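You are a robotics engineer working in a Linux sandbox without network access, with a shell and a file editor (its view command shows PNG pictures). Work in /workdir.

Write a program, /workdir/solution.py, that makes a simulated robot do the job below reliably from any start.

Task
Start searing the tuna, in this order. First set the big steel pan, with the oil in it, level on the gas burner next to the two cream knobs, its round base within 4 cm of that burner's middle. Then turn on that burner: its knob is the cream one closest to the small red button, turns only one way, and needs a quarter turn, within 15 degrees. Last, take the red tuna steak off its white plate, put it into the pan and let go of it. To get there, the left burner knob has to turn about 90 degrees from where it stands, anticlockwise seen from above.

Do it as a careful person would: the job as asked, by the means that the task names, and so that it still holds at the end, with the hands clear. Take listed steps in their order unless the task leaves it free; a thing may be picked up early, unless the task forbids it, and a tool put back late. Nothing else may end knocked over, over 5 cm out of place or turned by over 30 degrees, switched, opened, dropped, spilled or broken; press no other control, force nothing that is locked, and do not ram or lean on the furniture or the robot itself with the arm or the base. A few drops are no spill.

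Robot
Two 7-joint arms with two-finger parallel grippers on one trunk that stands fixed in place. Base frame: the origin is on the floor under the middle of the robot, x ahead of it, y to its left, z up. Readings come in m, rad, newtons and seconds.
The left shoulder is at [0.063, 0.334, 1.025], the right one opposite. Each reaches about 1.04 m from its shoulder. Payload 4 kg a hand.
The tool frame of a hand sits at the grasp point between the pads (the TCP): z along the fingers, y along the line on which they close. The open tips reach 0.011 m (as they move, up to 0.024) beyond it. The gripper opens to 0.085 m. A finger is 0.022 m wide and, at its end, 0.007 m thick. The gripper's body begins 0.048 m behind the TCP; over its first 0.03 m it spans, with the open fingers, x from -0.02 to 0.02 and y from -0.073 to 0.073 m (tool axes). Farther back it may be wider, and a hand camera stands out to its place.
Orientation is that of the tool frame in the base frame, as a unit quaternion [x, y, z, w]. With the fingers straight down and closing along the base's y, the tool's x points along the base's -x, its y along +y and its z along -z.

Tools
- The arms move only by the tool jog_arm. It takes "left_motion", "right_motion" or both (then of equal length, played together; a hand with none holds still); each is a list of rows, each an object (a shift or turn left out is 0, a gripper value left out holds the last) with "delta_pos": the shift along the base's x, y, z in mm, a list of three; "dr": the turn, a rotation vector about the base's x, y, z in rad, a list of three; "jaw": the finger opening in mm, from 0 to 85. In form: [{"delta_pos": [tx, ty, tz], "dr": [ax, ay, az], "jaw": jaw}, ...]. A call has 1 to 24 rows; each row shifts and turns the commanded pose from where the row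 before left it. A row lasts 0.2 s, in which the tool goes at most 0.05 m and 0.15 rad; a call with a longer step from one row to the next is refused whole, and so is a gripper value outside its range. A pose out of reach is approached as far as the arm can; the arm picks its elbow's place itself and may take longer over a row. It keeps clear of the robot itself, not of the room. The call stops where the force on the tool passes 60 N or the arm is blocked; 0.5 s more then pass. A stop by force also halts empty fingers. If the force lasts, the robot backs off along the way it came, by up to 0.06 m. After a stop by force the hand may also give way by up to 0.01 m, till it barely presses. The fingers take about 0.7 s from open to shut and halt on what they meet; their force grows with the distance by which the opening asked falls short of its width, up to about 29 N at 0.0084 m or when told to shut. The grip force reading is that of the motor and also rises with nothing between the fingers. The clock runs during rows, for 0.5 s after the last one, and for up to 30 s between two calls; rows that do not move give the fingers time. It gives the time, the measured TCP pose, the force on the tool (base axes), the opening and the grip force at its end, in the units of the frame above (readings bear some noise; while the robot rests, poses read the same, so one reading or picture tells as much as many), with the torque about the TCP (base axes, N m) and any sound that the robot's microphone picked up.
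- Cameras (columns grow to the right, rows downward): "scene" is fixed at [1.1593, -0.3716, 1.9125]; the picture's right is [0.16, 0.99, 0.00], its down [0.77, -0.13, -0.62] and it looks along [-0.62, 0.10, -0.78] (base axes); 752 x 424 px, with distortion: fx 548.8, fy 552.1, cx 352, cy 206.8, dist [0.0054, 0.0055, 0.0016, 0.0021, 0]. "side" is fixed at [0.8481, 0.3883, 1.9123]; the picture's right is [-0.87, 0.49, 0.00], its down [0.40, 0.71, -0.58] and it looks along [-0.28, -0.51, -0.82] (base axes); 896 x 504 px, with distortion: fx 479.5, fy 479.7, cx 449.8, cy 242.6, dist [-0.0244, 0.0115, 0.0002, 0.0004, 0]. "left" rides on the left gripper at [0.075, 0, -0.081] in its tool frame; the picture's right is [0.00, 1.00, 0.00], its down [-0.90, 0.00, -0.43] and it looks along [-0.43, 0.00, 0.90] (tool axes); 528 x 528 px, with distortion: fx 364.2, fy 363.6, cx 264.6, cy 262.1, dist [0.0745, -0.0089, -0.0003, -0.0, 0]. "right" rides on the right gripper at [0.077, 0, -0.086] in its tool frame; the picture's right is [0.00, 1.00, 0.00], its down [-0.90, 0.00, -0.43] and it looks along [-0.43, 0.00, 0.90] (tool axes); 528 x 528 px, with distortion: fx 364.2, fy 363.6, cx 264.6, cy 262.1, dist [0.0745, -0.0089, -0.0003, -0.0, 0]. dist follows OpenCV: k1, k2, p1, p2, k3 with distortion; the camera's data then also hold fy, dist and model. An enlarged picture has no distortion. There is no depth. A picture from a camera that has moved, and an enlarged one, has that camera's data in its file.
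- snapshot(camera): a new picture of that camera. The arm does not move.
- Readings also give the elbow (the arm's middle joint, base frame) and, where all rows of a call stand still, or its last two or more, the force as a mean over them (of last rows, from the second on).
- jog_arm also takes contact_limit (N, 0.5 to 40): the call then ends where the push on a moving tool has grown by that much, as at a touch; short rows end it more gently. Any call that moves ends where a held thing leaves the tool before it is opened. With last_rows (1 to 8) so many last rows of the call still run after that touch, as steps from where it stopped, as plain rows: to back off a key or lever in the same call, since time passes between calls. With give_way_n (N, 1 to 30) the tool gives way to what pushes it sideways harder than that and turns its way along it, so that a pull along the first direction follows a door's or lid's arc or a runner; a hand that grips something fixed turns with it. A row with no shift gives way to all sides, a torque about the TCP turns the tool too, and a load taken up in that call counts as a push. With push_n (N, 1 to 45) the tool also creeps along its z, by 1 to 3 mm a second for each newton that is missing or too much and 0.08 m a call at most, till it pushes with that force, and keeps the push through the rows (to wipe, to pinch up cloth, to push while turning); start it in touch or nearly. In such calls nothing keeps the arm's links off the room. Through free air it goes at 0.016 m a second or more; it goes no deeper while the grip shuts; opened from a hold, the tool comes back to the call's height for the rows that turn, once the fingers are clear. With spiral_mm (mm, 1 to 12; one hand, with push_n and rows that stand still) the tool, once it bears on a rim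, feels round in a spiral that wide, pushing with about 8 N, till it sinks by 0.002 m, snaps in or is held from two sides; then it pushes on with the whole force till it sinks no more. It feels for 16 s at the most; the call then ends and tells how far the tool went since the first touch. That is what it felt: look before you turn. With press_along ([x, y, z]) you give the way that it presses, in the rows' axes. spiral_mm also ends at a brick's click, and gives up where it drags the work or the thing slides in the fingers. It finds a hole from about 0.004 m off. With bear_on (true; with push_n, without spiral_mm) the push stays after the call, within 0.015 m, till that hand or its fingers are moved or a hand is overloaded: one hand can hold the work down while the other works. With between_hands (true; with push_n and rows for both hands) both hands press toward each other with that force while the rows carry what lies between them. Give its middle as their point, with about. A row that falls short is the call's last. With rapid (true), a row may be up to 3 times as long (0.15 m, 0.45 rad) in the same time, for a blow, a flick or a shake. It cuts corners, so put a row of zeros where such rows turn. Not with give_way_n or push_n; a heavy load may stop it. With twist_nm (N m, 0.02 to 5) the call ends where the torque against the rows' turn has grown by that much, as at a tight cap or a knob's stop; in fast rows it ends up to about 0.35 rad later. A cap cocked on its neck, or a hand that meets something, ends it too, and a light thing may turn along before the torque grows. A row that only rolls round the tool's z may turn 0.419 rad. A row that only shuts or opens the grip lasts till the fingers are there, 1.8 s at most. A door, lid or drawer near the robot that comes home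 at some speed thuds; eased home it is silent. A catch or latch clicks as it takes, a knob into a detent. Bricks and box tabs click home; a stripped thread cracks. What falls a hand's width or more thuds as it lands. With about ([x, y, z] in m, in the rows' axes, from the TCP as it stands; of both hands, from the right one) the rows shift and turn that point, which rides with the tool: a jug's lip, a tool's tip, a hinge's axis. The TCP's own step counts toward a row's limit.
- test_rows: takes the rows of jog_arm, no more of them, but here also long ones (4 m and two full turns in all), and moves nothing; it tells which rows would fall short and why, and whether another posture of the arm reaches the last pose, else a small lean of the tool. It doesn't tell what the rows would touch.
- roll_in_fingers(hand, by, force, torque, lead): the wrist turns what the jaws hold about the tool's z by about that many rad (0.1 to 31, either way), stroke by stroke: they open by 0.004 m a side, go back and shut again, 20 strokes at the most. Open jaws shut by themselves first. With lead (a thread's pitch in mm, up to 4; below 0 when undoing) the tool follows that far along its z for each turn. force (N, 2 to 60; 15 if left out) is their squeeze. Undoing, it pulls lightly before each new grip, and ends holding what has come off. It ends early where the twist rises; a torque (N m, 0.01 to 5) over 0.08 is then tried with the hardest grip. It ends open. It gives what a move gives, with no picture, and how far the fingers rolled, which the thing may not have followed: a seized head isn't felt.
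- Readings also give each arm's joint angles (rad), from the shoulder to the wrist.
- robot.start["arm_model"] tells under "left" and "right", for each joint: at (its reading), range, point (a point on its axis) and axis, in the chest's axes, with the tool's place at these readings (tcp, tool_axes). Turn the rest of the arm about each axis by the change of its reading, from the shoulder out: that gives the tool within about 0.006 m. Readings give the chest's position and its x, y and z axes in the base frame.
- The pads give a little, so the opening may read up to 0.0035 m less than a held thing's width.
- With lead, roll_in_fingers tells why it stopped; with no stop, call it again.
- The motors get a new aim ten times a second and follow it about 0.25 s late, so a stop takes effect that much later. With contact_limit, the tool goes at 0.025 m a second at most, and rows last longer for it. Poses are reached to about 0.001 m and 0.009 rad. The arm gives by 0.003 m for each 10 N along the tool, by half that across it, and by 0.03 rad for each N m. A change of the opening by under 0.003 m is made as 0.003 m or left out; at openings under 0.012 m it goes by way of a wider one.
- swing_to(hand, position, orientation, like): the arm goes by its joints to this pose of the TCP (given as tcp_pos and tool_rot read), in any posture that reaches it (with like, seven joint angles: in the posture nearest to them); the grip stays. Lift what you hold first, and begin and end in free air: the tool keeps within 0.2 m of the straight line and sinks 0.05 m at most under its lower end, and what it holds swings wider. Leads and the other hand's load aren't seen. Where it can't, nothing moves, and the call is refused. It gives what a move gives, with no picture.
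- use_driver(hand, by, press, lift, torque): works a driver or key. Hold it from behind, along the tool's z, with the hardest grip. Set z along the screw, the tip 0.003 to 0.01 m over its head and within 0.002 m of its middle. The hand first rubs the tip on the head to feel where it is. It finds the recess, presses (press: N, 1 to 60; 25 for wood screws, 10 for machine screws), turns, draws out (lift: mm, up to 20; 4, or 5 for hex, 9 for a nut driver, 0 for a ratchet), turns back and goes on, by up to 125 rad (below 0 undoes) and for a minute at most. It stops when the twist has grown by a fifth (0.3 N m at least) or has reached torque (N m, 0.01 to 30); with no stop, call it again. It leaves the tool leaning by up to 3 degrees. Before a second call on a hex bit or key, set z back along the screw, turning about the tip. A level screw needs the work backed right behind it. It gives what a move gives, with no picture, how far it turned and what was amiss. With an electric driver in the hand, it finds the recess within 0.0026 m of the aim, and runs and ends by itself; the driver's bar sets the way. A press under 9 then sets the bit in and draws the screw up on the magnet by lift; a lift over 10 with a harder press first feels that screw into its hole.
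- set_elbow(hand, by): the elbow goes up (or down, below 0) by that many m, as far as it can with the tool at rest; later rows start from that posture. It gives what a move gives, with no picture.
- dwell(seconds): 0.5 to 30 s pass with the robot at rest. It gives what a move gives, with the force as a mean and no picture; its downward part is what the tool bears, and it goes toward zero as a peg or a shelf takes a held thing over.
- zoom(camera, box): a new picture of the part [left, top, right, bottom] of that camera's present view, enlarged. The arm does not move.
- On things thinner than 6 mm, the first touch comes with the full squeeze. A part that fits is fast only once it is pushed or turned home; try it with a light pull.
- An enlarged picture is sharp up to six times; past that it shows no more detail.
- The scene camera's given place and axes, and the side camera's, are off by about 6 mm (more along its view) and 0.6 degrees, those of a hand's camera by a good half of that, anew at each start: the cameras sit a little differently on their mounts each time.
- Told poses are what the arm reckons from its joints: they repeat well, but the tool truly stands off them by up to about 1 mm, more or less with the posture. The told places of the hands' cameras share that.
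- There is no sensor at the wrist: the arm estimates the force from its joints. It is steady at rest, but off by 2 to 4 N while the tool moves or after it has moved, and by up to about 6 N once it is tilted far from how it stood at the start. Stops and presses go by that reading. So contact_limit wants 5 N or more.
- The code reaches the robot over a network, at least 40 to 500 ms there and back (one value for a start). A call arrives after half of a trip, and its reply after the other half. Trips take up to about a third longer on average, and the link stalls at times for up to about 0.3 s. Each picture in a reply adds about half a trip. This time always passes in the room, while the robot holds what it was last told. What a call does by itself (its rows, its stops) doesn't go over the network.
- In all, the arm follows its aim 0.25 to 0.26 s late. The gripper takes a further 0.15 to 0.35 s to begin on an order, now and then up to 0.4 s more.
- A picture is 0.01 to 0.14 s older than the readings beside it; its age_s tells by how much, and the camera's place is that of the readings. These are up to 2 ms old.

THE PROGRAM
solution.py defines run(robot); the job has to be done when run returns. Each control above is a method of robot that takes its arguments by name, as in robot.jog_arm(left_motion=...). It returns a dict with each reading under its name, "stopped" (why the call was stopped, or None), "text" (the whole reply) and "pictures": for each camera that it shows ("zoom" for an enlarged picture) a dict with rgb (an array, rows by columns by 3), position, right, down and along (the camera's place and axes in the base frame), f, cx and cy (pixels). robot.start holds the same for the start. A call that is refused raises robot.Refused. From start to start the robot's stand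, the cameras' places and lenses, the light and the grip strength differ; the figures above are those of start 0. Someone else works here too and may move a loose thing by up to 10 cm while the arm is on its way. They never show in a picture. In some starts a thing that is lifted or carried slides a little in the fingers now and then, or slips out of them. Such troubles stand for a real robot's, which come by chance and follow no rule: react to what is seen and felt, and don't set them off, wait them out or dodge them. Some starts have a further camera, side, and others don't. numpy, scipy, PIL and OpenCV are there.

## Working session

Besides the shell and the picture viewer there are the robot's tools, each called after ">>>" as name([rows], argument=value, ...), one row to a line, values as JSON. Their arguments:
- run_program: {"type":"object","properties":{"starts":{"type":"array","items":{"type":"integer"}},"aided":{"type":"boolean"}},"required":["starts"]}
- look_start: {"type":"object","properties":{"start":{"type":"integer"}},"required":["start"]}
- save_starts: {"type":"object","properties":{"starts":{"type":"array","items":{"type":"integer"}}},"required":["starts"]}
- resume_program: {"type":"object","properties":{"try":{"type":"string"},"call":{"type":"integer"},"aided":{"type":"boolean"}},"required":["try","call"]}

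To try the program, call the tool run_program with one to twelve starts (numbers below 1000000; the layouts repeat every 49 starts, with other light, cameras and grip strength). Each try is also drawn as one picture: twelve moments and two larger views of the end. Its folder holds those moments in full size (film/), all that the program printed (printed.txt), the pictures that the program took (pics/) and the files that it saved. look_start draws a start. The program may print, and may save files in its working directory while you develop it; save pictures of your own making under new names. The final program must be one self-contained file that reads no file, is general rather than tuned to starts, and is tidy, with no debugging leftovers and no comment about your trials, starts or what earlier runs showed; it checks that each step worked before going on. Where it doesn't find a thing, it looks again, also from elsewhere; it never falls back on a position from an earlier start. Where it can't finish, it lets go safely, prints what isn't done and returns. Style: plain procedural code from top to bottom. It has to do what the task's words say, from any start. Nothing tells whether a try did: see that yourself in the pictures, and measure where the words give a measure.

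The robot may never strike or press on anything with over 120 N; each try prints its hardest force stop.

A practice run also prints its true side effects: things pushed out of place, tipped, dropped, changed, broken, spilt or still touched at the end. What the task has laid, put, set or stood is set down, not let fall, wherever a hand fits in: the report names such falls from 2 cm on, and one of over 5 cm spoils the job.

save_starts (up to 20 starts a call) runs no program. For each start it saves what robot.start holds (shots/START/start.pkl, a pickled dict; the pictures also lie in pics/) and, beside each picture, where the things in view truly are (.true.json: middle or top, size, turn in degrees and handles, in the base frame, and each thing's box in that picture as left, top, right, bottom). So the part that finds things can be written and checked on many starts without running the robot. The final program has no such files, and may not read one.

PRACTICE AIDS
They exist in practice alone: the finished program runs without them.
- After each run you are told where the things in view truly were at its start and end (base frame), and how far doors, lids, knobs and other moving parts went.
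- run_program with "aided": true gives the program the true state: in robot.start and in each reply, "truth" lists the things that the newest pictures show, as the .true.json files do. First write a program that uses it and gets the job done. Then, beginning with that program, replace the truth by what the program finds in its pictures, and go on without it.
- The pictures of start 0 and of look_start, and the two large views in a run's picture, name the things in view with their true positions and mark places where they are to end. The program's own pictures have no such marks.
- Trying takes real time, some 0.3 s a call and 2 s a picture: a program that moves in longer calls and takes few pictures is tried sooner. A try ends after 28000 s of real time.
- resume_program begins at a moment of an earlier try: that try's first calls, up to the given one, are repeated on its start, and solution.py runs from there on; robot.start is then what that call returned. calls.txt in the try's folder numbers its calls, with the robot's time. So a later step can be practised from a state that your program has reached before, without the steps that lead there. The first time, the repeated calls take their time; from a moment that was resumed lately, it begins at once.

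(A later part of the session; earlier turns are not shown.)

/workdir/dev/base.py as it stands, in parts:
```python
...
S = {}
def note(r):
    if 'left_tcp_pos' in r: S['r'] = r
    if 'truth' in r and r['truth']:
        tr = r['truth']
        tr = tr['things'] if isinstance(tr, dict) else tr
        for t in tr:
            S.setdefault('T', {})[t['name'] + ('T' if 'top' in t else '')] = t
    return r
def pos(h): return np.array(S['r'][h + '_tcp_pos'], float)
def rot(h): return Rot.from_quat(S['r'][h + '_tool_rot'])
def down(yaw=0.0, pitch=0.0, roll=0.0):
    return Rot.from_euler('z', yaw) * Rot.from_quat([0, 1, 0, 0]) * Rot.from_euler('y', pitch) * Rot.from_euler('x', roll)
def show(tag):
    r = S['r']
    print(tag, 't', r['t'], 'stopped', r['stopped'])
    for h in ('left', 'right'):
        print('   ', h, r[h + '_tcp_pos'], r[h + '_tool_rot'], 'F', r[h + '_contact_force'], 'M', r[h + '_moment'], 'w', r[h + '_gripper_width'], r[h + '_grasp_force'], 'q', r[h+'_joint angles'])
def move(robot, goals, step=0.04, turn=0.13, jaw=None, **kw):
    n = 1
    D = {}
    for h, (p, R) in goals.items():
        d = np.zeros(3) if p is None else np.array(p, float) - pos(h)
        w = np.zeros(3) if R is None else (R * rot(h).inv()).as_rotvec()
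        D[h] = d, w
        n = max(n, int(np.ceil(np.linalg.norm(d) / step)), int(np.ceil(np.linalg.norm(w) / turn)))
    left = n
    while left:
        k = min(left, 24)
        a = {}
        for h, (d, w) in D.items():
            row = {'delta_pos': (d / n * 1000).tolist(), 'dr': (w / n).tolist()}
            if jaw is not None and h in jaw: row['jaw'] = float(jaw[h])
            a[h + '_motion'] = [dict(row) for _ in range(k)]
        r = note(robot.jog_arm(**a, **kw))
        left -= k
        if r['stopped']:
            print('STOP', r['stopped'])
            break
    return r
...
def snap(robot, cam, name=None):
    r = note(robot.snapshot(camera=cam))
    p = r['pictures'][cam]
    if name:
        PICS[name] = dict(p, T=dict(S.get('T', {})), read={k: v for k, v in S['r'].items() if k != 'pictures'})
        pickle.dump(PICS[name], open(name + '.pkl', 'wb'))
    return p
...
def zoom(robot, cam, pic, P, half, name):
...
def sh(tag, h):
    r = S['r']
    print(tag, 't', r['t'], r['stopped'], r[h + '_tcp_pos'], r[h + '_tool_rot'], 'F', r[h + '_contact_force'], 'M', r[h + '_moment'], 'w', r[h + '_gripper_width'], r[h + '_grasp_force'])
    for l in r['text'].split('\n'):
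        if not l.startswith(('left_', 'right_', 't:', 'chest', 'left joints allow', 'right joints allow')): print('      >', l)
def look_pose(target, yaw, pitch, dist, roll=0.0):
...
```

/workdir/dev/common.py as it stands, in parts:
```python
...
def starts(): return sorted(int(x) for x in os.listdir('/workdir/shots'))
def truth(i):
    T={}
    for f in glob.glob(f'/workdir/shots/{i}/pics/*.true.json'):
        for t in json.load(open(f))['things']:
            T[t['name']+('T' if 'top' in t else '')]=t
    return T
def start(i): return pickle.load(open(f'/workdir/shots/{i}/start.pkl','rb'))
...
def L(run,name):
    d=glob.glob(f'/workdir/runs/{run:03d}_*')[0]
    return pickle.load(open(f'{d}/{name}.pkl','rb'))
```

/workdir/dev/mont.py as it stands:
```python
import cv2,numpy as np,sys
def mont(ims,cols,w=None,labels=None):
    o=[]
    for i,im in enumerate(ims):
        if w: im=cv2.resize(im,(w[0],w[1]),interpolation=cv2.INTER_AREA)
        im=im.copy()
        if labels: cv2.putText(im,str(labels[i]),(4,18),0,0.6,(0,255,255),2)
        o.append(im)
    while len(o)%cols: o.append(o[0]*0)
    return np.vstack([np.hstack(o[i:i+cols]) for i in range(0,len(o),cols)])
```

View /workdir/out/a.png

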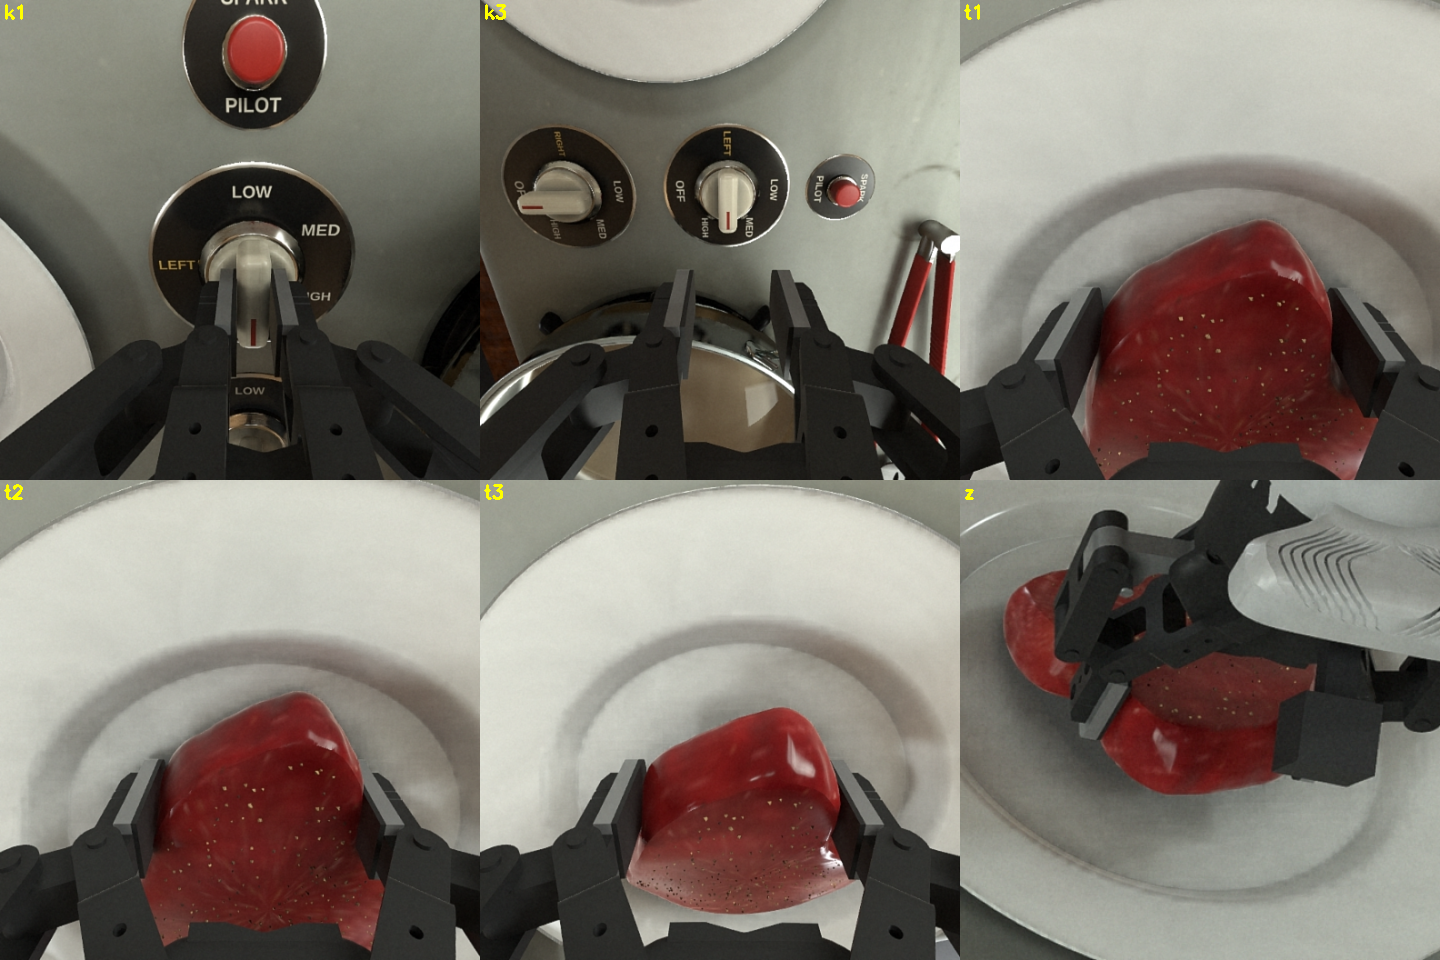

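```bash
cd /workdir; tail -16 runs/008_start0/calls.txt | tr '\n' ';'; sed -i "s/    print(tag, 't', r\['t'\], r\['stopped'\], r\[h/    print(tag, 't', r['t'], (r['stopped'] or '')[:17], r[h/; s/print('STOP', r\['stopped'\])/pass/; s/'left_', 'right_', 't:'/'left_', 'right_', 'stopped in', 't:'/" dev/base.py
cat > dev/e5.py <<'E'
def tu():
    t = S['T']['tuna steak']; print('     tuna', t['centre'], 'low', min(c[2] for c in t['corners']), 'top', t['top_z'])
def run(robot):
    note(robot.start)
    d = np.radians
    sc = snap(robot, 'side')
    R = down(d(156)); g = np.array([.5993, .2744, .98])
    move(robot, {'left': (g + [0, 0, -.051], R)}, step=.006); sh('down', 'left')
    v = -R.apply([1, 0, 0])
    move(robot, {'left': (g + [0, 0, -.051] + v * .014, R)}, step=.003); sh('slide', 'left')
    snap(robot, 'left', 't0'); tu()
    for j, dz in ((75, 2), (68, 2), (62, 1.5), (56, 1)):
        note(robot.jog_arm(left_motion=[{'jaw': j, 'delta_pos': [0, 0, dz]}, {}, {}])); sh('grip', 'left')
    snap(robot, 'left', 't1'); tu()
    for k in range(3):
        move(robot, {'left': (pos('left') + [0, 0, .04], None)}, step=.006); sh('lift', 'left')
        snap(robot, 'left', 't%d' % (k + 2)); tu()
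    for k in range(3):
        note(robot.dwell(seconds=3)); sh('dwell', 'left')
        sc = snap(robot, 'scene'); tu()
    zoom(robot, 'scene', sc, pos('left'), .12, 'z')
E
cat dev/base.py dev/e5.py > solution.py
```

```text
62 90.8 s jog_arm;63 91.1 s snapshot;64 95.1 s jog_arm;65 96.5 s jog_arm;66 96.7 s snapshot;67 101.8 s jog_arm;68 102.1 s snapshot;69 103.2 s jog_arm;70 105.0 s jog_arm;71 106.5 s jog_arm;72 108.2 s jog_arm;73 110.0 s jog_arm;74 110.2 s snapshot;75 113.0 s jog_arm;76 113.3 s snapshot;77 113.6 s zoom;
```

>>> resume_program(try="008_start0", call=65, aided=true)

```text
start 0: the program ran to its end; ended at 129 s after 22 calls; force stops 0; side effects: tuna is still touched; picture: runs/009_start0/film.png
truly, at the start (base frame, m): saute pan middle [0.457, -0.456, 0.993], turned -142.0 degrees; left burner top [0.543, -0.137, 0.932], turned -90.0 degrees; left burner knob middle [0.605, 0.075, 0.926], turned to 0.0 degrees (shut 0.0, open 180.0); tuna steak middle [0.571, 0.285, 0.928]; saute pan top [0.535, -0.395, 0.935], turned -90.0 degrees; right burner knob middle [0.485, 0.075, 0.926], turned to 0.0 degrees (shut 0.0, open 180.0); burner grate middle [0.543, -0.137, 0.92], turned -89.0 degrees; drip bowl middle [0.543, -0.137, 0.893], turned -90.0 degrees; peppered tuna plate middle [0.565, 0.285, 0.922], turned -70.0 degrees
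truly, at the end (base frame, m): saute pan middle [0.466, -0.199, 0.993], turned -142.0 degrees; left burner top [0.543, -0.137, 0.932], turned -90.0 degrees; left burner knob middle [0.605, 0.075, 0.926], turned to 89.9 degrees (shut 0.0, open 180.0); tuna steak middle [0.563, 0.287, 1.02]; saute pan top [0.544, -0.138, 0.935], turned -90.0 degrees; peppered tuna plate middle [0.565, 0.285, 0.922], turned -70.0 degrees; timer start button middle [0.804, 0.229, 0.934], slid to -0.0 (shut 0.0, open 0.002); burner grate middle [0.543, -0.421, 0.92], turned -90.0 degrees; right burner knob middle [0.485, 0.075, 0.926], turned to 0.0 degrees (shut 0.0, open 180.0); pilot igniter button middle [0.692, 0.075, 0.923], slid to -0.0 (shut 0.0, open 0.005); pepper mill middle [0.84, 0.34, 1.0], turned -90.0 degrees; timer dial middle [0.82, 0.174, 0.941], turned to 0.0 degrees (shut 0.0, open 240.0); kitchen timer middle [0.82, 0.2, 0.921], turned -90.0 degrees; drip bowl middle [0.543, -0.421, 0.893], turned -90.0 degrees; canola oil bottle middle [0.83, 0.46, 1.054], turned -80.0 degrees; serving plate middle [0.56, 0.585, 0.922], turned -90.0 degrees
truly, parts that move: left burner knob turns from 0 (shut) to 180 (open) degrees: 0 at the start, 0 to 89.9 on the way, 89.9 at the end; right burner knob turns from 0 (shut) to 180 (open) degrees: 0 at the start, 0 to 0 on the way, 0 at the end; pilot igniter button slides from 0 (shut) to 5 (open) mm: -0 at the start, -0 to -0 on the way, -0 at the end; timer dial turns from 0 (shut) to 240 (open) degrees: 0 at the start, 0 to 0 on the way, 0 at the end; timer start button slides from 0 (shut) to 2 (open) mm: -0 at the start, -0 to -0 on the way, -0 at the end
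down t 98.7  [0.5997, 0.2749, 0.9305] [0.978, -0.208, 0.002, -0.001] F [2.5, 2.4, 4.3] M [-0.06, 0.22, -0.02] w 0.0851 0.2
slide t 100.5  [0.5867, 0.2789, 0.929] [0.979, -0.205, -0.001, -0.001] F [3.2, -0.7, 2.1] M [0.13, 0.33, -0.01] w 0.0851 0.0
     tuna [0.559, 0.288, 0.928] low 0.92 top 0.943
grip t 102.1  [0.5872, 0.279, 0.9318] [0.979, -0.204, -0.001, -0.002] F [2.1, -0.8, 2.2] M [0.22, 0.25, -0.02] w 0.077 3.8
grip t 104.3  [0.5868, 0.2793, 0.9331] [0.979, -0.205, 0.0, -0.001] F [2.5, 1.4, 3.0] M [0.02, 0.31, -0.02] w 0.0699 5.4
grip t 106.2  [0.5867, 0.2793, 0.9349] [0.979, -0.205, -0.001, -0.001] F [1.7, 1.2, 0.6] M [0.07, 0.23, -0.01] w 0.0648 6.9
grip t 108.2  [0.5867, 0.2794, 0.9359] [0.979, -0.206, 0.001, -0.002] F [1.6, 1.5, 2.6] M [0.0, 0.24, 0.03] w 0.0596 9.6
     tuna [0.557, 0.289, 0.929] low 0.924 top 0.947
lift t 110.7  [0.5865, 0.2792, 0.9747] [0.979, -0.206, -0.002, 0.0] F [0.0, 2.0, -4.2] M [-0.32, -0.15, -0.15] w 0.0588 8.6
     tuna [0.558, 0.288, 0.953] low 0.93 top 0.989
lift t 113.2  [0.5863, 0.2795, 1.0152] [0.979, -0.206, -0.002, 0.0] F [1.0, 0.5, -4.7] M [0.02, 0.12, -0.03] w 0.0588 8.0
     tuna [0.56, 0.288, 0.988] low 0.961 top 1.03
lift t 115.7  [0.5868, 0.2796, 1.0546] [0.978, -0.207, -0.002, 0.0] F [-0.1, 1.8, -4.2] M [-0.38, -0.02, 0.05] w 0.0588 8.1
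     tuna [0.562, 0.287, 1.024] low 0.991 top 1.07
dwell t 119.7  [0.5867, 0.2795, 1.0541] [0.978, -0.207, -0.003, -0.001] F [-0.2, 1.8, -4.2] M [-0.38, -0.03, 0.0] w 0.0588 8.0
     tuna [0.563, 0.287, 1.02] low 0.984 top 1.071
dwell t 123.8  [0.5867, 0.2795, 1.0541] [0.978, -0.207, -0.003, -0.001] F [-0.2, 1.8, -4.1] M [-0.37, -0.03, 0.02] w 0.0588 7.8
     tuna [0.563, 0.287, 1.02] low 0.982 top 1.071
dwell t 127.8  [0.5868, 0.2795, 1.0541] [0.978, -0.207, -0.003, -0.001] F [0.0, 1.8, -4.0] M [-0.36, 0.01, 0.02] w 0.0588 7.5
     tuna [0.563, 0.287, 1.02] low 0.982 top 1.071
```

```bash
cd /workdir/dev; python3 -c "
from common import *
n=['t1','t4']
ims=[L(9,k)['rgb'][...,::-1] for k in n]+[L(9,'z')['rgb'][:,165:586,::-1]]
cv2.imwrite('../out/a.png',mont(ims,3,(480,480),n+['z']))
"
```

```text
(no output)
```

View /workdir/out/a.png

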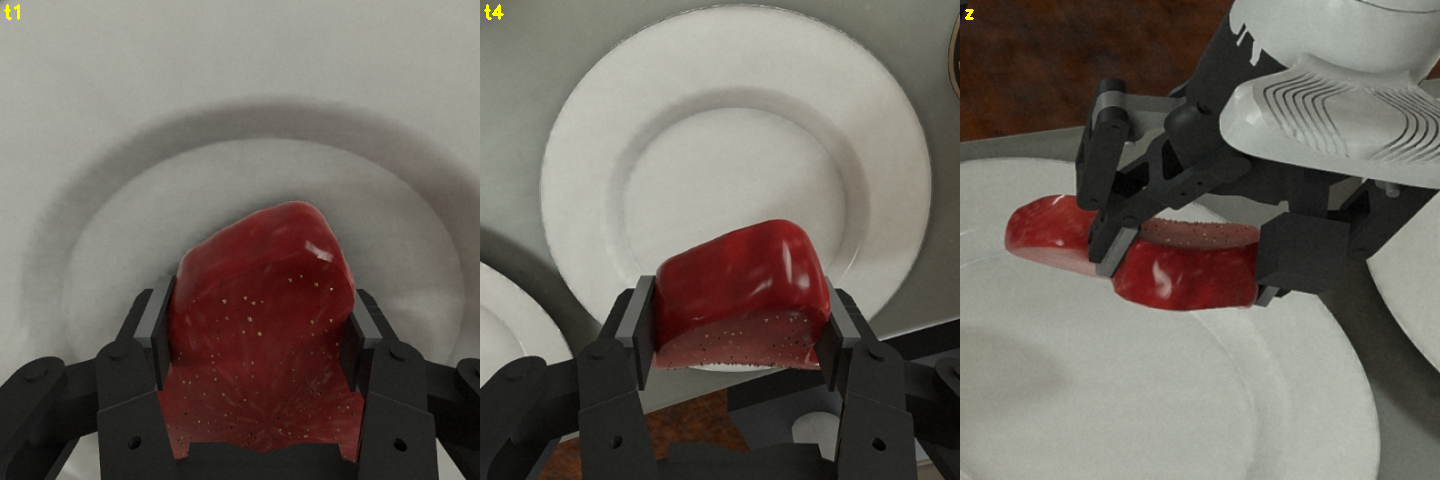

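```bash
cd /workdir/dev; cat > p1_head.py <<'E'
"""Start searing the tuna: pan onto the burner, burner on, steak into the pan.

Lengths are in m and angles in rad, in the base frame. A hand's pose is (position, yaw, pitch, roll);
with all three angles 0 the fingers point straight down and close along y.
"""
import cv2
import numpy as np
from scipy import ndimage
from scipy.optimize import least_squares
from scipy.spatial.transform import Rotation

HANDS = ("left", "right")
UP = np.array([0.0, 0.0, 1.0])
DEG = np.pi / 180

# The robot.
OPEN = 0.085
FINGER_WIDTH = 0.022
WRIST_TO_TCP = 0.31
CAMERA_IN_TOOL = np.array([0.076, 0.0, -0.083])
CLEAR_SIGHT = np.array([-0.26, 0.0, 0.966])  # tool axes: the middle of the view that the fingers leave free

# The kitchen's things. Heights are over the counter, the pan's over its own foot.
BURNER_RADIUS = 0.108
GRATE_HEIGHT = 0.022
PAN_RADIUS = 0.1365  # to the middle of the rim
PAN_RIM_WIDTH = 0.007
PAN_HEIGHT = 0.068
PAN_FLOOR = 0.003
PAN_BALANCE = 0.02  # how far its weight lies off the middle, toward the long handle
HANDLE_LINE = np.array([[0.165, 0.068], [0.21, 0.088], [0.27, 0.106], [0.35, 0.119]])  # (radius, height)
DIAL_RADIUS = 0.046
KNOB_HEIGHT = 0.0355
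BUTTON_HEIGHT = 0.018
PLATE_FLOOR = 0.005
STEAK_THICKNESS = 0.028
E
cat > p2_vis.py <<'E'


# ---------------------------------------------------------------- geometry

def wrap(angle):
    return (angle + np.pi) % (2 * np.pi) - np.pi


def heading(angle):
    return np.stack([np.cos(angle), np.sin(angle), np.zeros_like(angle)], -1)


def bearing(vector):
    return np.arctan2(vector[1], vector[0])


def gap(a, b):
    """Distance between two points, seen from above."""
    return np.hypot(a[0] - b[0], a[1] - b[1])


def at_height(point, z):
    return np.array([point[0], point[1], z])


def tool_rotation(yaw, pitch, roll):
    return Rotation.from_euler("ZYX", [yaw, pitch, roll]) * Rotation.from_quat([0, 1, 0, 0])


def tip_length(opening):
    """How far the fingertips reach beyond the TCP."""
    return np.interp(opening, [0.0, 0.03, 0.06, OPEN], [0.024, 0.023, 0.018, 0.011])


# ---------------------------------------------------------------- pictures

def project(pic, points):
    """Pixels of points; those behind or far beside the camera land outside the picture."""
    rays = points - pic["position"]
    depth = np.maximum(rays @ pic["along"], 1e-4)
    x, y = np.clip(rays @ pic["right"] / depth, -1.5, 1.5), np.clip(rays @ pic["down"] / depth, -1.5, 1.5)
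    k1, k2, p1, p2, k3 = pic.get("dist", np.zeros(5))
    r2 = x * x + y * y
    gain = 1 + r2 * (k1 + r2 * (k2 + r2 * k3))
    u = x * gain + 2 * p1 * x * y + p2 * (r2 + 2 * x * x)
    v = y * gain + 2 * p2 * x * y + p1 * (r2 + 2 * y * y)
    return np.stack([pic["f"] * u + pic["cx"], pic.get("fy", pic["f"]) * v + pic["cy"]], -1)


def remounted(pic, error):
    """The picture with its camera shifted and turned by error, six numbers in the camera's axes."""
    axes = np.array([pic["right"], pic["down"], pic["along"]]).T
    right, down, along = (axes @ Rotation.from_rotvec(error[3:]).as_matrix()).T
    return dict(pic, position=pic["position"] + axes @ error[:3], right=right, down=down, along=along)


def without_hands(pic, readings):
    """The picture with a mask, "free", of the pixels that no gripper covers."""
    free = np.ones(pic["rgb"].shape[:2], np.uint8)
    for hand in HANDS:
        tcp, turn = np.array(readings[hand + "_tcp_pos"]), Rotation.from_quat(readings[hand + "_tool_rot"])
        half = readings[hand + "_gripper_width"] / 2
        tip = tip_length(2 * half)
        pad = [(0.014, half - 0.003, tip + 0.003), (0.014, half + 0.011, tip + 0.003)]
        joint = [(0.018, half - 0.003, tip - 0.04), (0.018, half + 0.032, tip - 0.035)]
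        root = [(0.023, 0.005, -0.055), (0.023, 0.075, -0.055)]
        parts = [[(sx * x, side * y, z) for x, y, z in part for sx in (-1, 1)]
                 for part in (pad + joint, joint + root) for side in (-1, 1)]
        parts.append([(x, y, z) for x in (-0.023, 0.023) for y in (-0.07, 0.07) for z in (-0.044, -0.06)])
        if np.linalg.norm(pic["position"] - tcp) > 0.14:
            parts.append([(x, y, z) for x in (-0.05, 0.1) for y in (-0.06, 0.06) for z in (-0.06, -0.35)])
        for part in parts:
            cv2.fillConvexPoly(free, cv2.convexHull(project(pic, tcp + turn.apply(part)).astype(np.int32)), 0)
    return dict(pic, free=free)


def level_grid(centre, reach, cell):
    """Points of a level square around centre; rows run along x, columns along y."""
    steps = np.arange(-round(reach / cell), round(reach / cell) + 1) * cell
    x, y = np.meshgrid(steps, steps, indexing="ij")
    return centre + np.stack([x, y, np.zeros_like(x)], -1)


def sample(pic, grid, cell):
    """The colours that the picture shows at a grid of points, and which of these it sees."""
    distance = np.linalg.norm(grid[::4, ::4] - pic["position"], axis=-1).min()
    rgb = cv2.GaussianBlur(pic["rgb"].astype(np.float32), (0, 0), max(0.4, 0.35 * cell * pic["f"] / distance))
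    pixels = project(pic, grid).astype(np.float32)
    view = cv2.remap(rgb, pixels, None, cv2.INTER_LINEAR, borderMode=cv2.BORDER_REPLICATE)
    return view, cv2.remap(pic["free"], pixels, None, cv2.INTER_NEAREST) > 0


def edge_field(view, seen):
    """Edges as complex numbers: the size tends to 1 on a clear edge, the phase is twice its normal's angle."""
    light = np.log(cv2.GaussianBlur(view, (0, 0), 0.8) + 20)
    along_rows, along_columns = np.gradient(light, axis=(0, 1))
    squares = (along_rows + 1j * along_columns) ** 2
    return squares.mean(-1) / (np.abs(squares).mean(-1) + 0.03 ** 2) * ndimage.binary_erosion(seen, iterations=2)


def redness(view):
    """High on red; near or below 0 on grey, cream, gold and brown, in warm and in cold light."""
    return (view[..., 0] - 2 * view[..., 1] + view[..., 2]) / (view.sum(-1) + 60)


def peak(score):
    return np.unravel_index(np.argmax(score), score.shape)


# ---------------------------------------------------------------- finding things

def counter_height(pics, middle):
    """The height of the level plane on which the pictures agree best."""
    heights, agreement = np.arange(0.7, 1.1, 0.008), []
    for z in heights:
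        grid, layers = level_grid(at_height(middle, z), 0.6, 0.008), []
        for pic in pics:
            view, seen = sample(pic, grid, 0.008)
            light = np.log(view.mean(-1) + 20)
            layers.append((cv2.GaussianBlur(light, (0, 0), 1) - cv2.GaussianBlur(light, (0, 0), 4), seen))
        total = 0.0
        for i, (a, a_seen) in enumerate(layers):
            for b, b_seen in layers[:i]:
                both = a_seen & b_seen
                total += a[both] @ b[both] / (np.linalg.norm(a[both]) * np.linalg.norm(b[both]) + 10)
        agreement.append(total)
    return heights[np.argmax(agreement)]


def ring_support(pic, grid, cell, radius, width):
    """For each grid point as a ring's middle: the share of the ring that lies on an edge, and that in sight."""
    view, seen = sample(pic, grid, cell)
    edges = edge_field(view, seen)
    offsets = level_grid(np.zeros(3), radius + width + 3 * cell, cell) @ np.array([1, 1j, 0])
    ring = sum(np.exp(-0.5 * ((np.abs(offsets) - radius + side * width / 2) / cell) ** 2) for side in (-1, 1))
    ring /= ring.sum()
    normals = ring * np.exp(2j * np.angle(offsets))
    support = cv2.filter2D(edges.real, -1, normals.real) + cv2.filter2D(edges.imag, -1, normals.imag)
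    return support, cv2.filter2D(seen.astype(np.float32), -1, ring)


def spot_rings(pics, middle, radius, width=0.0, count=3):
    """Rough middles of the likeliest level rings anywhere on the counter, the best first."""
    cell = 0.003
    grid = level_grid(middle, 0.85, cell)
    support, in_sight = 0.0, 0.7
    for pic in pics:
        found, seen = ring_support(pic, grid, cell, radius, width)
        support = support + 0.8 * ndimage.maximum_filter(found, 13) + 0.2 * found
        in_sight = in_sight + seen
    score, places = support / in_sight, []
    for _ in range(count):
        places.append(grid[peak(score)])
        score[np.linalg.norm(grid - places[-1], axis=-1) < 0.07] = -1
    return places


def fit_ring(pics, guess, reach, radius, width=0.0, cell=0.001):
    """The middle of a level ring within reach of guess, and the share of its visible part that was found."""
    grid = level_grid(guess, reach + radius + 0.01, cell)
    support, in_sight = np.sum([ring_support(pic, grid, cell, radius, width) for pic in pics], 0)
    score = cv2.GaussianBlur(support, (0, 0), 1) / (in_sight + 0.3)
    score[np.linalg.norm(grid - guess, axis=-1) > reach] = -1
    best = peak(score)
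    return grid[best], support[best] / max(in_sight[best], 0.25)


def handle_direction(pics, rim):
    """Bearing of the pan's long handle from its middle, and how clearly the handle's two edges show."""
    angles, radii = np.arange(0, 360, 0.5) * DEG, np.arange(HANDLE_LINE[0, 0], HANDLE_LINE[-1, 0], 0.002)
    rise = np.interp(radii, *HANDLE_LINE.T) - PAN_HEIGHT
    grid = rim + heading(angles)[:, None] * radii[:, None] + rise[:, None] * UP
    support, in_sight = 0.0, 0.3
    for pic in pics:
        view, seen = sample(pic, grid, 0.002)
        radial = ndimage.uniform_filter(edge_field(view, seen).real, (11, 15), mode=("wrap", "nearest"))
        support = support + ndimage.maximum_filter1d(radial.mean(1), 9, mode="wrap")
        in_sight = in_sight + seen.mean(1)
    score = ndimage.gaussian_filter1d(support / in_sight, 4, mode="wrap")
    return angles[np.argmax(score)], score.max()


def find_stripe(pic, knob_top):
    """Middle and direction (either way along it) of the red stripe on a knob's bar, or None."""
    cell = 0.0004
    grid = level_grid(knob_top, 0.042, cell)
    view, seen = sample(pic, grid, cell)
    view = cv2.GaussianBlur(view, (0, 0), 1.5)
    red = view[..., 0] - 2 * view[..., 1] + view[..., 2]
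    red = (red - cv2.GaussianBlur(red, (0, 0), 10)) * seen
    labels, _ = ndimage.label(red > 0.4 * red.max())
    stripe = labels == labels[peak(red)]
    if red.max() < 8 or stripe.sum() < 40 or not seen[ndimage.binary_dilation(stripe, iterations=3)].all():
        return None
    weights = red[stripe] - 0.4 * red.max()
    spread, axes = np.linalg.eigh(np.cov(grid[stripe][:, :2].T, aweights=weights))
    if not 0.002 ** 2 < spread[1] < 0.005 ** 2 or spread[0] > spread[1] / 4:
        return None
    return np.average(grid[stripe], 0, weights), bearing(axes[:, 1])


def find_button(pics, middle):
    """The small round red thing near middle that most pictures agree on, or None."""
    cell, found = 0.001, []
    grid = level_grid(middle, 0.2, cell)
    for pic in pics:
        view, seen = sample(pic, grid, cell)
        red = ndimage.binary_opening((redness(view) > 0.12) & seen, iterations=3)
        labels, count = ndimage.label(red)
        for label in range(1, count + 1):
            points = grid[labels == label]
            if len(points) > 100 and np.linalg.norm(points - points.mean(0), axis=1).max() < 0.018:
                found.append(points.mean(0))
    groups = [[other for other in found if gap(other, one) < 0.012] for one in found]
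    best = max(groups, key=len, default=[])
    return np.mean(best, 0) if len(best) >= 2 else None


def find_steak(pic, guess, reach, cell):
    """Grid points, at the height of guess, of the broadest red patch within reach, or None."""
    grid = level_grid(guess, reach, cell)
    view, seen = sample(pic, grid, cell)
    view = cv2.GaussianBlur(view, (0, 0), 1)
    brown = view[..., 1] - view[..., 2] > 0.25 * (view[..., 0] - view[..., 1])
    red = ndimage.binary_opening((redness(view) > 0.11) & ~brown & seen, iterations=2)
    labels, count = ndimage.label(ndimage.binary_fill_holes(red))
    depth = ndimage.distance_transform_edt(labels) * cell
    best, best_score = None, 0.0
    for label in range(1, count + 1):
        patch = labels == label
        score = depth[patch].max() * np.median(redness(view[patch]))
        if depth[patch].max() > 0.02 and patch.sum() * cell ** 2 < 0.025 and score > max(best_score, 0.006):
            best, best_score = grid[patch], score
    return best
E
cat > t_vis.py <<'E'
import common as C, sys, time
exec(open('p1_head.py').read()+open('p2_vis.py').read())
np.set_printoptions(precision=0,suppress=True,linewidth=170)
rows=[]
for i in C.starts():
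    s=C.start(i);T=C.truth(i);t0=time.time()
    P={k:without_hands(v,s) for k,v in s['pictures'].items() if k!='side'}
    pics=list(P.values()); mid=np.array([.6,0,0.])
    z=counter_height(pics,mid)
    B=T['left burnerT']['top'];pan=T['saute panT']['top'];K=[T[k+' burner knob']['centre'] for k in('left','right')];U=T['tuna steak']['centre']
    b=spot_rings(pics,at_height(mid,z),BURNER_RADIUS)
    p=spot_rings(pics,at_height(mid,z+.09),PAN_RADIUS,PAN_RIM_WIDTH)
    d=spot_rings(pics,at_height(mid,z),DIAL_RADIUS,count=4)
    r,q=fit_ring([P['scene']],p[0],.05,PAN_RADIUS,PAN_RIM_WIDTH,.002)
    h,hq=handle_direction([P['scene']],r)
    u=[find_steak(P[c],at_height(mid,z+.02),.85,.003) for c in ('scene','left','right')]
    print(i,'z %.3f'%z,'B',np.array([gap(x,B) for x in b])*1e3,'P',np.array([gap(x,pan) for x in p[:1]])*1e3,'%.2f'%q,'h %.0f %.2f'%(wrap(h)/DEG,hq),'D',np.array([min(gap(x,k) for k in K) for x in d])*1e3,'U',[None if x is None else round(gap(x.mean(0),U)*1e3) for x in u])
    if i==0:
        cv2.imwrite('../out/a.png',C.mont([(x['rgb'][...,::-1]*.6+(1-x['free'][...,None])*np.array([0,90,0])).astype(np.uint8) for x in [P['left']]+[without_hands(C.L(7,n),C.L(7,n)['read']) for n in('above1_right','lift_left')]],3,(400,400)))
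print(time.time()-t0)
E
python3 t_vis.py
```

```text
0 z 0.900 B [  5. 405. 286.] P [1.] 0.70 h -142 0.51 D [  5.   2. 232. 424.] U [5, None, 388]
1 z 0.900 B [ 12. 394. 265.] P [20.] 0.70 h -146 0.41 D [  7.  11. 232. 418.] U [39, 6, None]
2 z 0.916 B [  5. 393. 422.] P [3.] 0.75 h -142 0.51 D [  2.   5. 405. 216.] U [3, 10, None]
3 z 0.916 B [  9. 259. 421.] P [9.] 0.75 h -143 0.50 D [  2.   2. 213. 421.] U [8, None, None]
4 z 0.900 B [ 15. 403. 419.] P [13.] 0.63 h -142 0.48 D [  3.   6. 416. 213.] U [3, 26, None]
5 z 0.916 B [  6. 421. 232.] P [9.] 0.74 h -142 0.52 D [  6.   6. 416. 227.] U [8, 21, None]
6 z 0.900 B [  3. 406. 425.] P [7.] 0.68 h -141 0.50 D [  8.  15. 228. 420.] U [14, None, None]
7 z 0.900 B [ 15. 403. 414.] P [9.] 0.65 h -145 0.42 D [  4.   1. 411. 244.] U [4, 7, None]
8 z 0.916 B [ 12. 411. 444.] P [15.] 0.65 h -142 0.49 D [  1.   2. 414. 232.] U [2, 13, None]
9 z 0.916 B [  8. 262. 393.] P [9.] 0.72 h -144 0.52 D [  5.   5. 212. 414.] U [9, None, None]
10 z 0.916 B [ 17. 439. 403.] P [5.] 0.64 h -142 0.53 D [  9.  10. 415. 209.] U [9, None, None]
11 z 0.924 B [  4. 412. 252.] P [2.] 0.72 h -142 0.51 D [  6.   9. 415. 204.] U [9, 20, None]
12 z 0.916 B [  6. 416. 434.] P [21.] 0.67 h -143 0.51 D [  1.  16. 222. 414.] U [20, None, None]
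13 z 0.908 B [ 15. 415. 433.] P [9.] 0.73 h -142 0.43 D [  5.   5. 415. 213.] U [6, 4, None]
14 z 0.900 B [ 14. 426. 240.] P [15.] 0.67 h -142 0.57 D [  1.   3. 416. 519.] U [6, 5, None]
15 z 0.916 B [  6. 256. 424.] P [3.] 0.74 h -142 0.52 D [  2.   2. 299. 208.] U [6, None, None]
16 z 0.916 B [  7. 416. 242.] P [11.] 0.68 h -142 0.50 D [  8.   6. 397. 211.] U [13, 22, None]
17 z 0.908 B [  9. 423. 436.] P [16.] 0.72 h -142 0.45 D [  4.   1. 406. 202.] U [9, 15, None]
18 z 0.908 B [ 11. 242. 407.] P [19.] 0.74 h -142 0.50 D [ 13.  10. 522. 218.] U [12, None, None]
19 z 0.908 B [ 14. 422. 434.] P [6.] 0.63 h -144 0.51 D [  4.   4. 418. 212.] U [6, 10, None]
20 z 0.908 B [ 12. 423. 243.] P [3.] 0.73 h -142 0.54 D [  3.   3. 416. 211.] U [7, 1, None]
21 z 0.900 B [  9. 419. 429.] P [7.] 0.62 h -142 0.49 D [  2.   7. 416. 207.] U [4, 35, None]
22 z 0.924 B [  2. 269. 421.] P [4.] 0.71 h -142 0.41 D [  1.   4. 409. 211.] U [5, 18, None]
23 z 0.916 B [  6. 393. 415.] P [9.] 0.65 h -140 0.45 D [ 11.  10. 417. 207.] U [12, 22, None]
24 z 0.892 B [ 21. 420. 253.] P [9.] 0.68 h -140 0.49 D [ 10.  10. 227. 424.] U [8, None, None]
25 z 0.900 B [ 10. 428. 250.] P [12.] 0.63 h -142 0.57 D [ 18.  16. 413. 239.] U [17, 4, None]
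26 z 0.908 B [ 13. 390. 250.] P [6.] 0.73 h -141 0.54 D [  2.   2. 413. 219.] U [12, 3, None]
27 z 0.908 B [ 16. 399. 423.] P [8.] 0.67 h -142 0.49 D [  6.   7. 230. 412.] U [8, None, None]
28 z 0.916 B [  8. 425. 243.] P [5.] 0.70 h -140 0.52 D [  6.   7. 406. 213.] U [8, 34, None]
29 z 0.908 B [ 11. 421. 284.] P [25.] 0.70 h -142 0.50 D [  2.  18. 417. 235.] U [19, 15, None]
30 z 0.900 B [ 19. 423. 255.] P [9.] 0.71 h -143 0.47 D [  4.   9. 423. 259.] U [12, 5, None]
31 z 0.908 B [  7. 417. 436.] P [9.] 0.70 h -144 0.45 D [  4. 417.  14. 338.] U [11, None, None]
32 z 0.900 B [  7. 425. 403.] P [11.] 0.73 h -142 0.50 D [  5.   9. 207. 417.] U [9, 23, None]
33 z 0.916 B [  7. 387. 434.] P [9.] 0.66 h -143 0.52 D [  6.   8. 405. 202.] U [15, 22, None]
34 z 0.924 B [  8. 412. 414.] P [17.] 0.68 h -142 0.49 D [ 11.  13. 239. 406.] U [24, 17, None]
35 z 0.908 B [ 15. 402. 300.] P [9.] 0.71 h -142 0.52 D [ 11.   9. 230. 437.] U [14, None, None]
36 z 0.916 B [  7. 430. 261.] P [8.] 0.68 h -141 0.38 D [  6.   7. 417. 222.] U [2, 33, None]
37 z 0.908 B [ 11. 405. 425.] P [3.] 0.71 h -144 0.46 D [  2.   2. 410. 244.] U [10, 22, None]
38 z 0.908 B [ 10. 405. 256.] P [15.] 0.75 h -142 0.49 D [  1.   1. 404. 221.] U [10, 7, None]
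39 z 0.916 B [  4. 396. 414.] P [8.] 0.60 h -144 0.45 D [  5.   9. 241. 414.] U [14, None, None]
40 z 0.916 B [  8. 422. 255.] P [3.] 0.73 h -142 0.50 D [  3.   3. 404. 232.] U [8, 24, None]
41 z 0.916 B [  8. 438. 262.] P [10.] 0.71 h -140 0.43 D [  3.   9. 412. 222.] U [11, 25, None]
42 z 0.908 B [432. 463. 241.] P [4.] 0.68 h -144 0.39 D [  3.  16. 415. 293.] U [18, None, None]
43 z 0.916 B [  7. 249. 397.] P [7.] 0.75 h -142 0.57 D [  6.   7. 231. 416.] U [15, 13, None]
44 z 0.908 B [ 12. 399. 415.] P [12.] 0.68 h -144 0.40 D [  3.   2. 408. 231.] U [22, 22, None]
45 z 0.916 B [  9. 405. 438.] P [2.] 0.67 h -144 0.51 D [  4.   4. 411. 240.] U [5, 25, None]
46 z 0.924 B [ 10. 415. 434.] P [4.] 0.70 h -142 0.45 D [  9.   9. 414. 204.] U [11, 22, None]
47 z 0.908 B [ 10. 393. 424.] P [6.] 0.64 h -142 0.45 D [  3.   2. 227. 411.] U [9, 21, None]
48 z 0.916 B [ 16. 410. 408.] P [15.] 0.61 h -140 0.47 D [  4.  20. 429. 211.] U [17, 25, None]
49 z 0.900 B [  5. 417. 416.] P [4.] 0.66 h -142 0.44 D [  7.  11. 215. 623.] U [13, 28, None]
50 z 0.908 B [  9. 415. 433.] P [2.] 0.58 h -142 0.35 D [  3.   5. 419. 268.] U [11, 10, None]
51 z 0.892 B [ 22. 397. 439.] P [7.] 0.67 h -142 0.53 D [  2.   5. 421. 216.] U [4, 5, None]
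999 z 0.916 B [  5. 397. 250.] P [7.] 0.73 h -142 0.55 D [  4.   6. 502. 405.] U [4, 10, None]
1000 z 0.916 B [  5. 417. 254.] P [9.] 0.69 h -144 0.47 D [  4.   7. 405. 260.] U [1, 9, None]
2001 z 0.916 B [  8. 421. 265.] P [4.] 0.67 h -142 0.38 D [  7.   7. 406. 248.] U [8, 22, None]
30002 z 0.916 B [ 10. 420. 445.] P [4.] 0.63 h -142 0.51 D [  1.   1. 408. 210.] U [7, 5, None]
55555 z 0.908 B [ 13. 393. 476.] P [4.] 0.67 h -143 0.49 D [  5.   9. 411. 250.] U [9, 3, None]
123456 z 0.908 B [ 11. 412. 430.] P [3.] 0.68 h -143 0.53 D [  2.   1. 420. 233.] U [3, 12, None]
400003 z 0.908 B [ 14. 394. 423.] P [15.] 0.62 h -142 0.52 D [  5.   4. 417. 219.] U [3, 36, None]
777777 z 0.908 B [  9. 422. 428.] P [9.] 0.69 h -143 0.52 D [  1.  15. 245. 351.] U [13, None, 390]
1.6917283535003662
```

View /workdir/out/a.png

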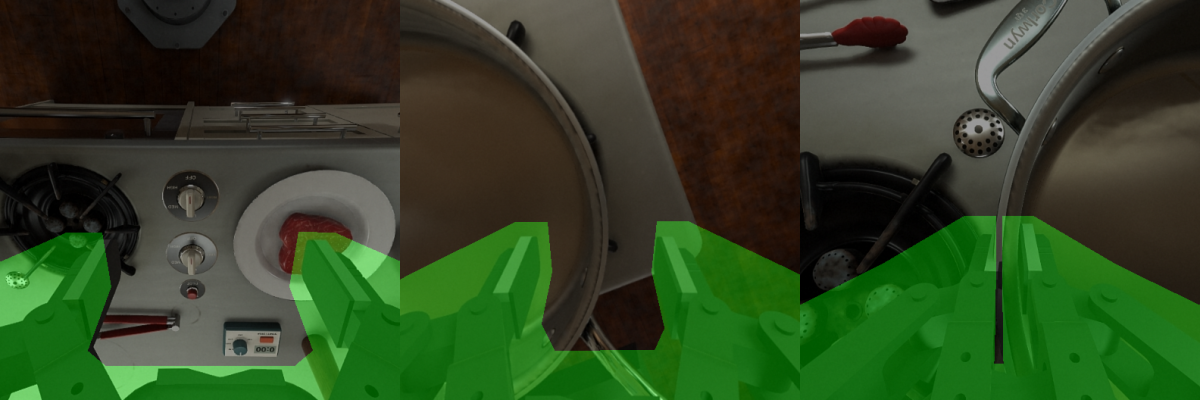

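```bash
cd /workdir/dev; cat > t2.py <<'E'
import common as C, sys, time
exec(open('p1_head.py').read()+open('p2_vis.py').read())
np.set_printoptions(precision=1,suppress=True,linewidth=170)
err=np.array([-0.0035,0,-0.0059,-0.0012,-0.0056,0.0004])
def G(n,run=7):
    p=C.L(run,n); left=np.linalg.norm(p['position']-p['read']['left_tcp_pos'])<.14
    return without_hands(remounted(p,err) if left else p,p['read'])
K=[G('knob%d'%k) for k in range(6)]
for z in (.909,.911,.913):
  print(z,[(r,round(fit_ring(K,np.array([.605,.075,z]),.01,r,0,.0005)[1].item(),2)) for r in (.044,.045,.046,.047,.048)])
print([((fit_ring([k],np.array([.605,.075,.911]),.01,.046,0.002,.0005)[0]-[.605,.075,0])[:2]*1e3) for k in K])
for z in (.904,.91,.916):
  print(z,[(r,round(fit_ring(K,np.array([.543,-.137,z]),.005,r,0,.001)[1].item(),2)) for r in (.102,.106,.108,.11,.112,.114,.118)])
print('button',find_button(K,np.array([.545,.075,.928]))*1e3)
pan=np.array([.535,-.395,1.0])
for ns in (['pan0'],['pan1'],['above1_left'],['above1_right'],['above1_left','above1_right'],['down_left'],['down_right'],['down_left','down_right']):
    t=time.time();r,q=fit_ring([G(n) for n in ns],pan,.13,PAN_RADIUS,PAN_RIM_WIDTH); print(ns,(r-pan)*1e3,round(q,2),round(time.time()-t,2))
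ps=[G(n) for n in('pan0','pan1','above1_left','above1_right','down_left')]
for z in (.994,.997,1.0,1.003):
    print(z,[(r,round(fit_ring(ps,at_height(pan,z),.01,r,PAN_RIM_WIDTH)[1].item(),2)) for r in (.135,.1365,.138,.1395)])
for ns in (['pan1'],['pan0'],['pan_s'],['pan1','pan_s'],['above_s'],['above_s','above1_right','above1_left']):
    h,q=handle_direction([G(n) for n in ns],pan);print(ns,wrap(h)/DEG,q)
E
python3 t2.py
```

```text
0.909 [(0.044, 0.43), (0.045, 0.62), (0.046, 0.8), (0.047, 0.76), (0.048, 0.63)]
0.911 [(0.044, 0.46), (0.045, 0.79), (0.046, 0.83), (0.047, 0.7), (0.048, 0.55)]
0.913 [(0.044, 0.54), (0.045, 0.86), (0.046, 0.78), (0.047, 0.62), (0.048, 0.46)]
[array([-2. , -1.5]), array([-9.5, -3. ]), array([-1.5, -1.5]), array([-2. , -0.5]), array([-2.5, -1. ]), array([-2.5, -1. ])]
0.904 [(0.102, 0.42), (0.106, 0.39), (0.108, 0.34), (0.11, 0.48), (0.112, 0.67), (0.114, 0.72), (0.118, 0.72)]
0.91 [(0.102, 0.45), (0.106, 0.36), (0.108, 0.37), (0.11, 0.4), (0.112, 0.53), (0.114, 0.71), (0.118, 0.69)]
0.916 [(0.102, 0.46), (0.106, 0.39), (0.108, 0.4), (0.11, 0.4), (0.112, 0.46), (0.114, 0.58), (0.118, 0.59)]
button [685.8  73.5 928. ]
['pan0'] [1. 0. 0.] 0.65 0.13
['pan1'] [1. 1. 0.] 0.54 0.12
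['above1_left'] [-6.  2.  0.] 0.74 0.12
['above1_right'] [0. 3. 0.] 0.67 0.11
['above1_left', 'above1_right'] [-5.  2.  0.] 0.67 0.22
['down_left'] [-9.  3.  0.] 0.51 0.12
['down_right'] [2. 2. 0.] 0.34 0.11
['down_left', 'down_right'] [-5.  1.  0.] 0.63 0.23
0.994 [(0.135, 0.62), (0.1365, 0.61), (0.138, 0.58), (0.1395, 0.56)]
0.997 [(0.135, 0.65), (0.1365, 0.59), (0.138, 0.57), (0.1395, 0.52)]
1.0 [(0.135, 0.61), (0.1365, 0.59), (0.138, 0.52), (0.1395, 0.44)]
1.003 [(0.135, 0.61), (0.1365, 0.54), (0.138, 0.45), (0.1395, 0.4)]
['pan1'] 63.0 0.15966494043465024
['pan0'] -23.500000000000064 0.011532157820595194
['pan_s'] -140.99999999999997 0.49245161776102453
['pan1', 'pan_s'] -140.99999999999997 0.49233276930350733
['above_s'] 176.0 0.22787832189324875
['above_s', 'above1_right', 'above1_left'] 176.0 0.22787832189324875
```

```bash
cd /workdir/dev; cat > t3.py <<'E'
import common as C, sys, time
exec(open('p1_head.py').read()+open('p2_vis.py').read())
np.set_printoptions(precision=1,suppress=True,linewidth=170)
def G(n,run=7):
    p=C.L(run,n); return without_hands(p,p['read'])
pics=[G('knob%d'%k) for k in range(6)]+[G('placed_left'),G('knob1',5),G('knob2',5),G('tuna1',5),G('tuna2',6)]
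obs=[]
for p in pics:
    for j,K in enumerate(([.605,.075,.9455],[.485,.075,.9455])):
        s=find_stripe(p,np.array(K))
        if s: obs.append((p,j,project(p,s[0])))
print(len(obs))
for sf in (1e-5,.02):
    def res(x):
        return np.r_[np.concatenate([(project(dict(remounted(p,x[:6]),f=p['f']*(1+x[12]),fy=p['fy']*(1+x[12])),x[6+3*j:9+3*j])-uv)/.7 for p,j,uv in obs]),x[:3]/[.004,.004,.01],x[3:6]/.007,x[12]/sf]
    s=least_squares(res,np.r_[np.zeros(6),.6,.075,.94,.48,.075,.94,0],x_scale=.001)
    print(s.x*1e3,s.cost,np.sqrt(np.diag(np.linalg.inv(s.jac.T@s.jac)))*1e3)
for i in range(8):
    s=C.start(i)
    print([Rotation.from_quat(s[h+'_tool_rot']).inv().apply(s['pictures'][h]['position']-s[h+'_tcp_pos'])*1e3 for h in HANDS],s['pictures']['left']['cx'],s['pictures']['left']['cy'],s['pictures']['left']['dist']*100)
E
python3 t3.py
```

```text
15
[ -4.6   0.9 -12.1  -0.7  -1.9   0.6 593.6  74.4 945.5 474.2  74.3 946.   -0. ] 5.416251767068098 [0.7 1.2 1.8 3.7 2.8 5.  0.3 0.2 0.9 0.6 0.4 0.9 0. ]
[ -4.5   0.9 -12.   -0.7  -2.    0.7 593.6  74.4 945.5 474.2  74.3 946.1  -1.1] 5.4099485213370375 [0.7 1.2 1.9 3.7 2.8 5.  0.3 0.2 0.9 0.6 0.4 1.  9.5]
[array([ 74.5,   0.2, -81.1]), array([ 76.2,   0.7, -85.8])] 264.6 262.1 [ 7.4 -0.9 -0.  -0.   0. ]
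[array([ 76.3,  -0.4, -85.8]), array([ 77.1,   1.1, -85.3])] 264.6 262.1 [ 7.4 -0.9 -0.  -0.   0. ]
[array([ 76.5,  -0.3, -85.6]), array([ 77. ,   1.3, -85.3])] 264.6 262.1 [ 7.4 -0.9 -0.  -0.   0. ]
[array([ 76.7,  -0.2, -85.7]), array([ 77.7,   0.4, -85.6])] 264.6 262.1 [ 7.4 -0.9 -0.  -0.   0. ]
[array([ 77.1,   0.2, -85.9]), array([ 76.3,  -0.7, -85. ])] 264.6 262.1 [ 7.4 -0.9 -0.  -0.   0. ]
[array([ 76.6,   0.1, -86.2]), array([ 77.5,   0.1, -85.6])] 264.6 262.1 [ 7.4 -0.9 -0.  -0.   0. ]
[array([ 76.7,   0. , -85.7]), array([ 77.3,  -0.5, -85.4])] 264.6 262.1 [ 7.4 -0.9 -0.  -0.   0. ]
[array([ 76.5,   0.7, -85.8]), array([ 78. ,  -0.4, -85.4])] 264.6 262.1 [ 7.4 -0.9 -0.  -0.   0. ]
```

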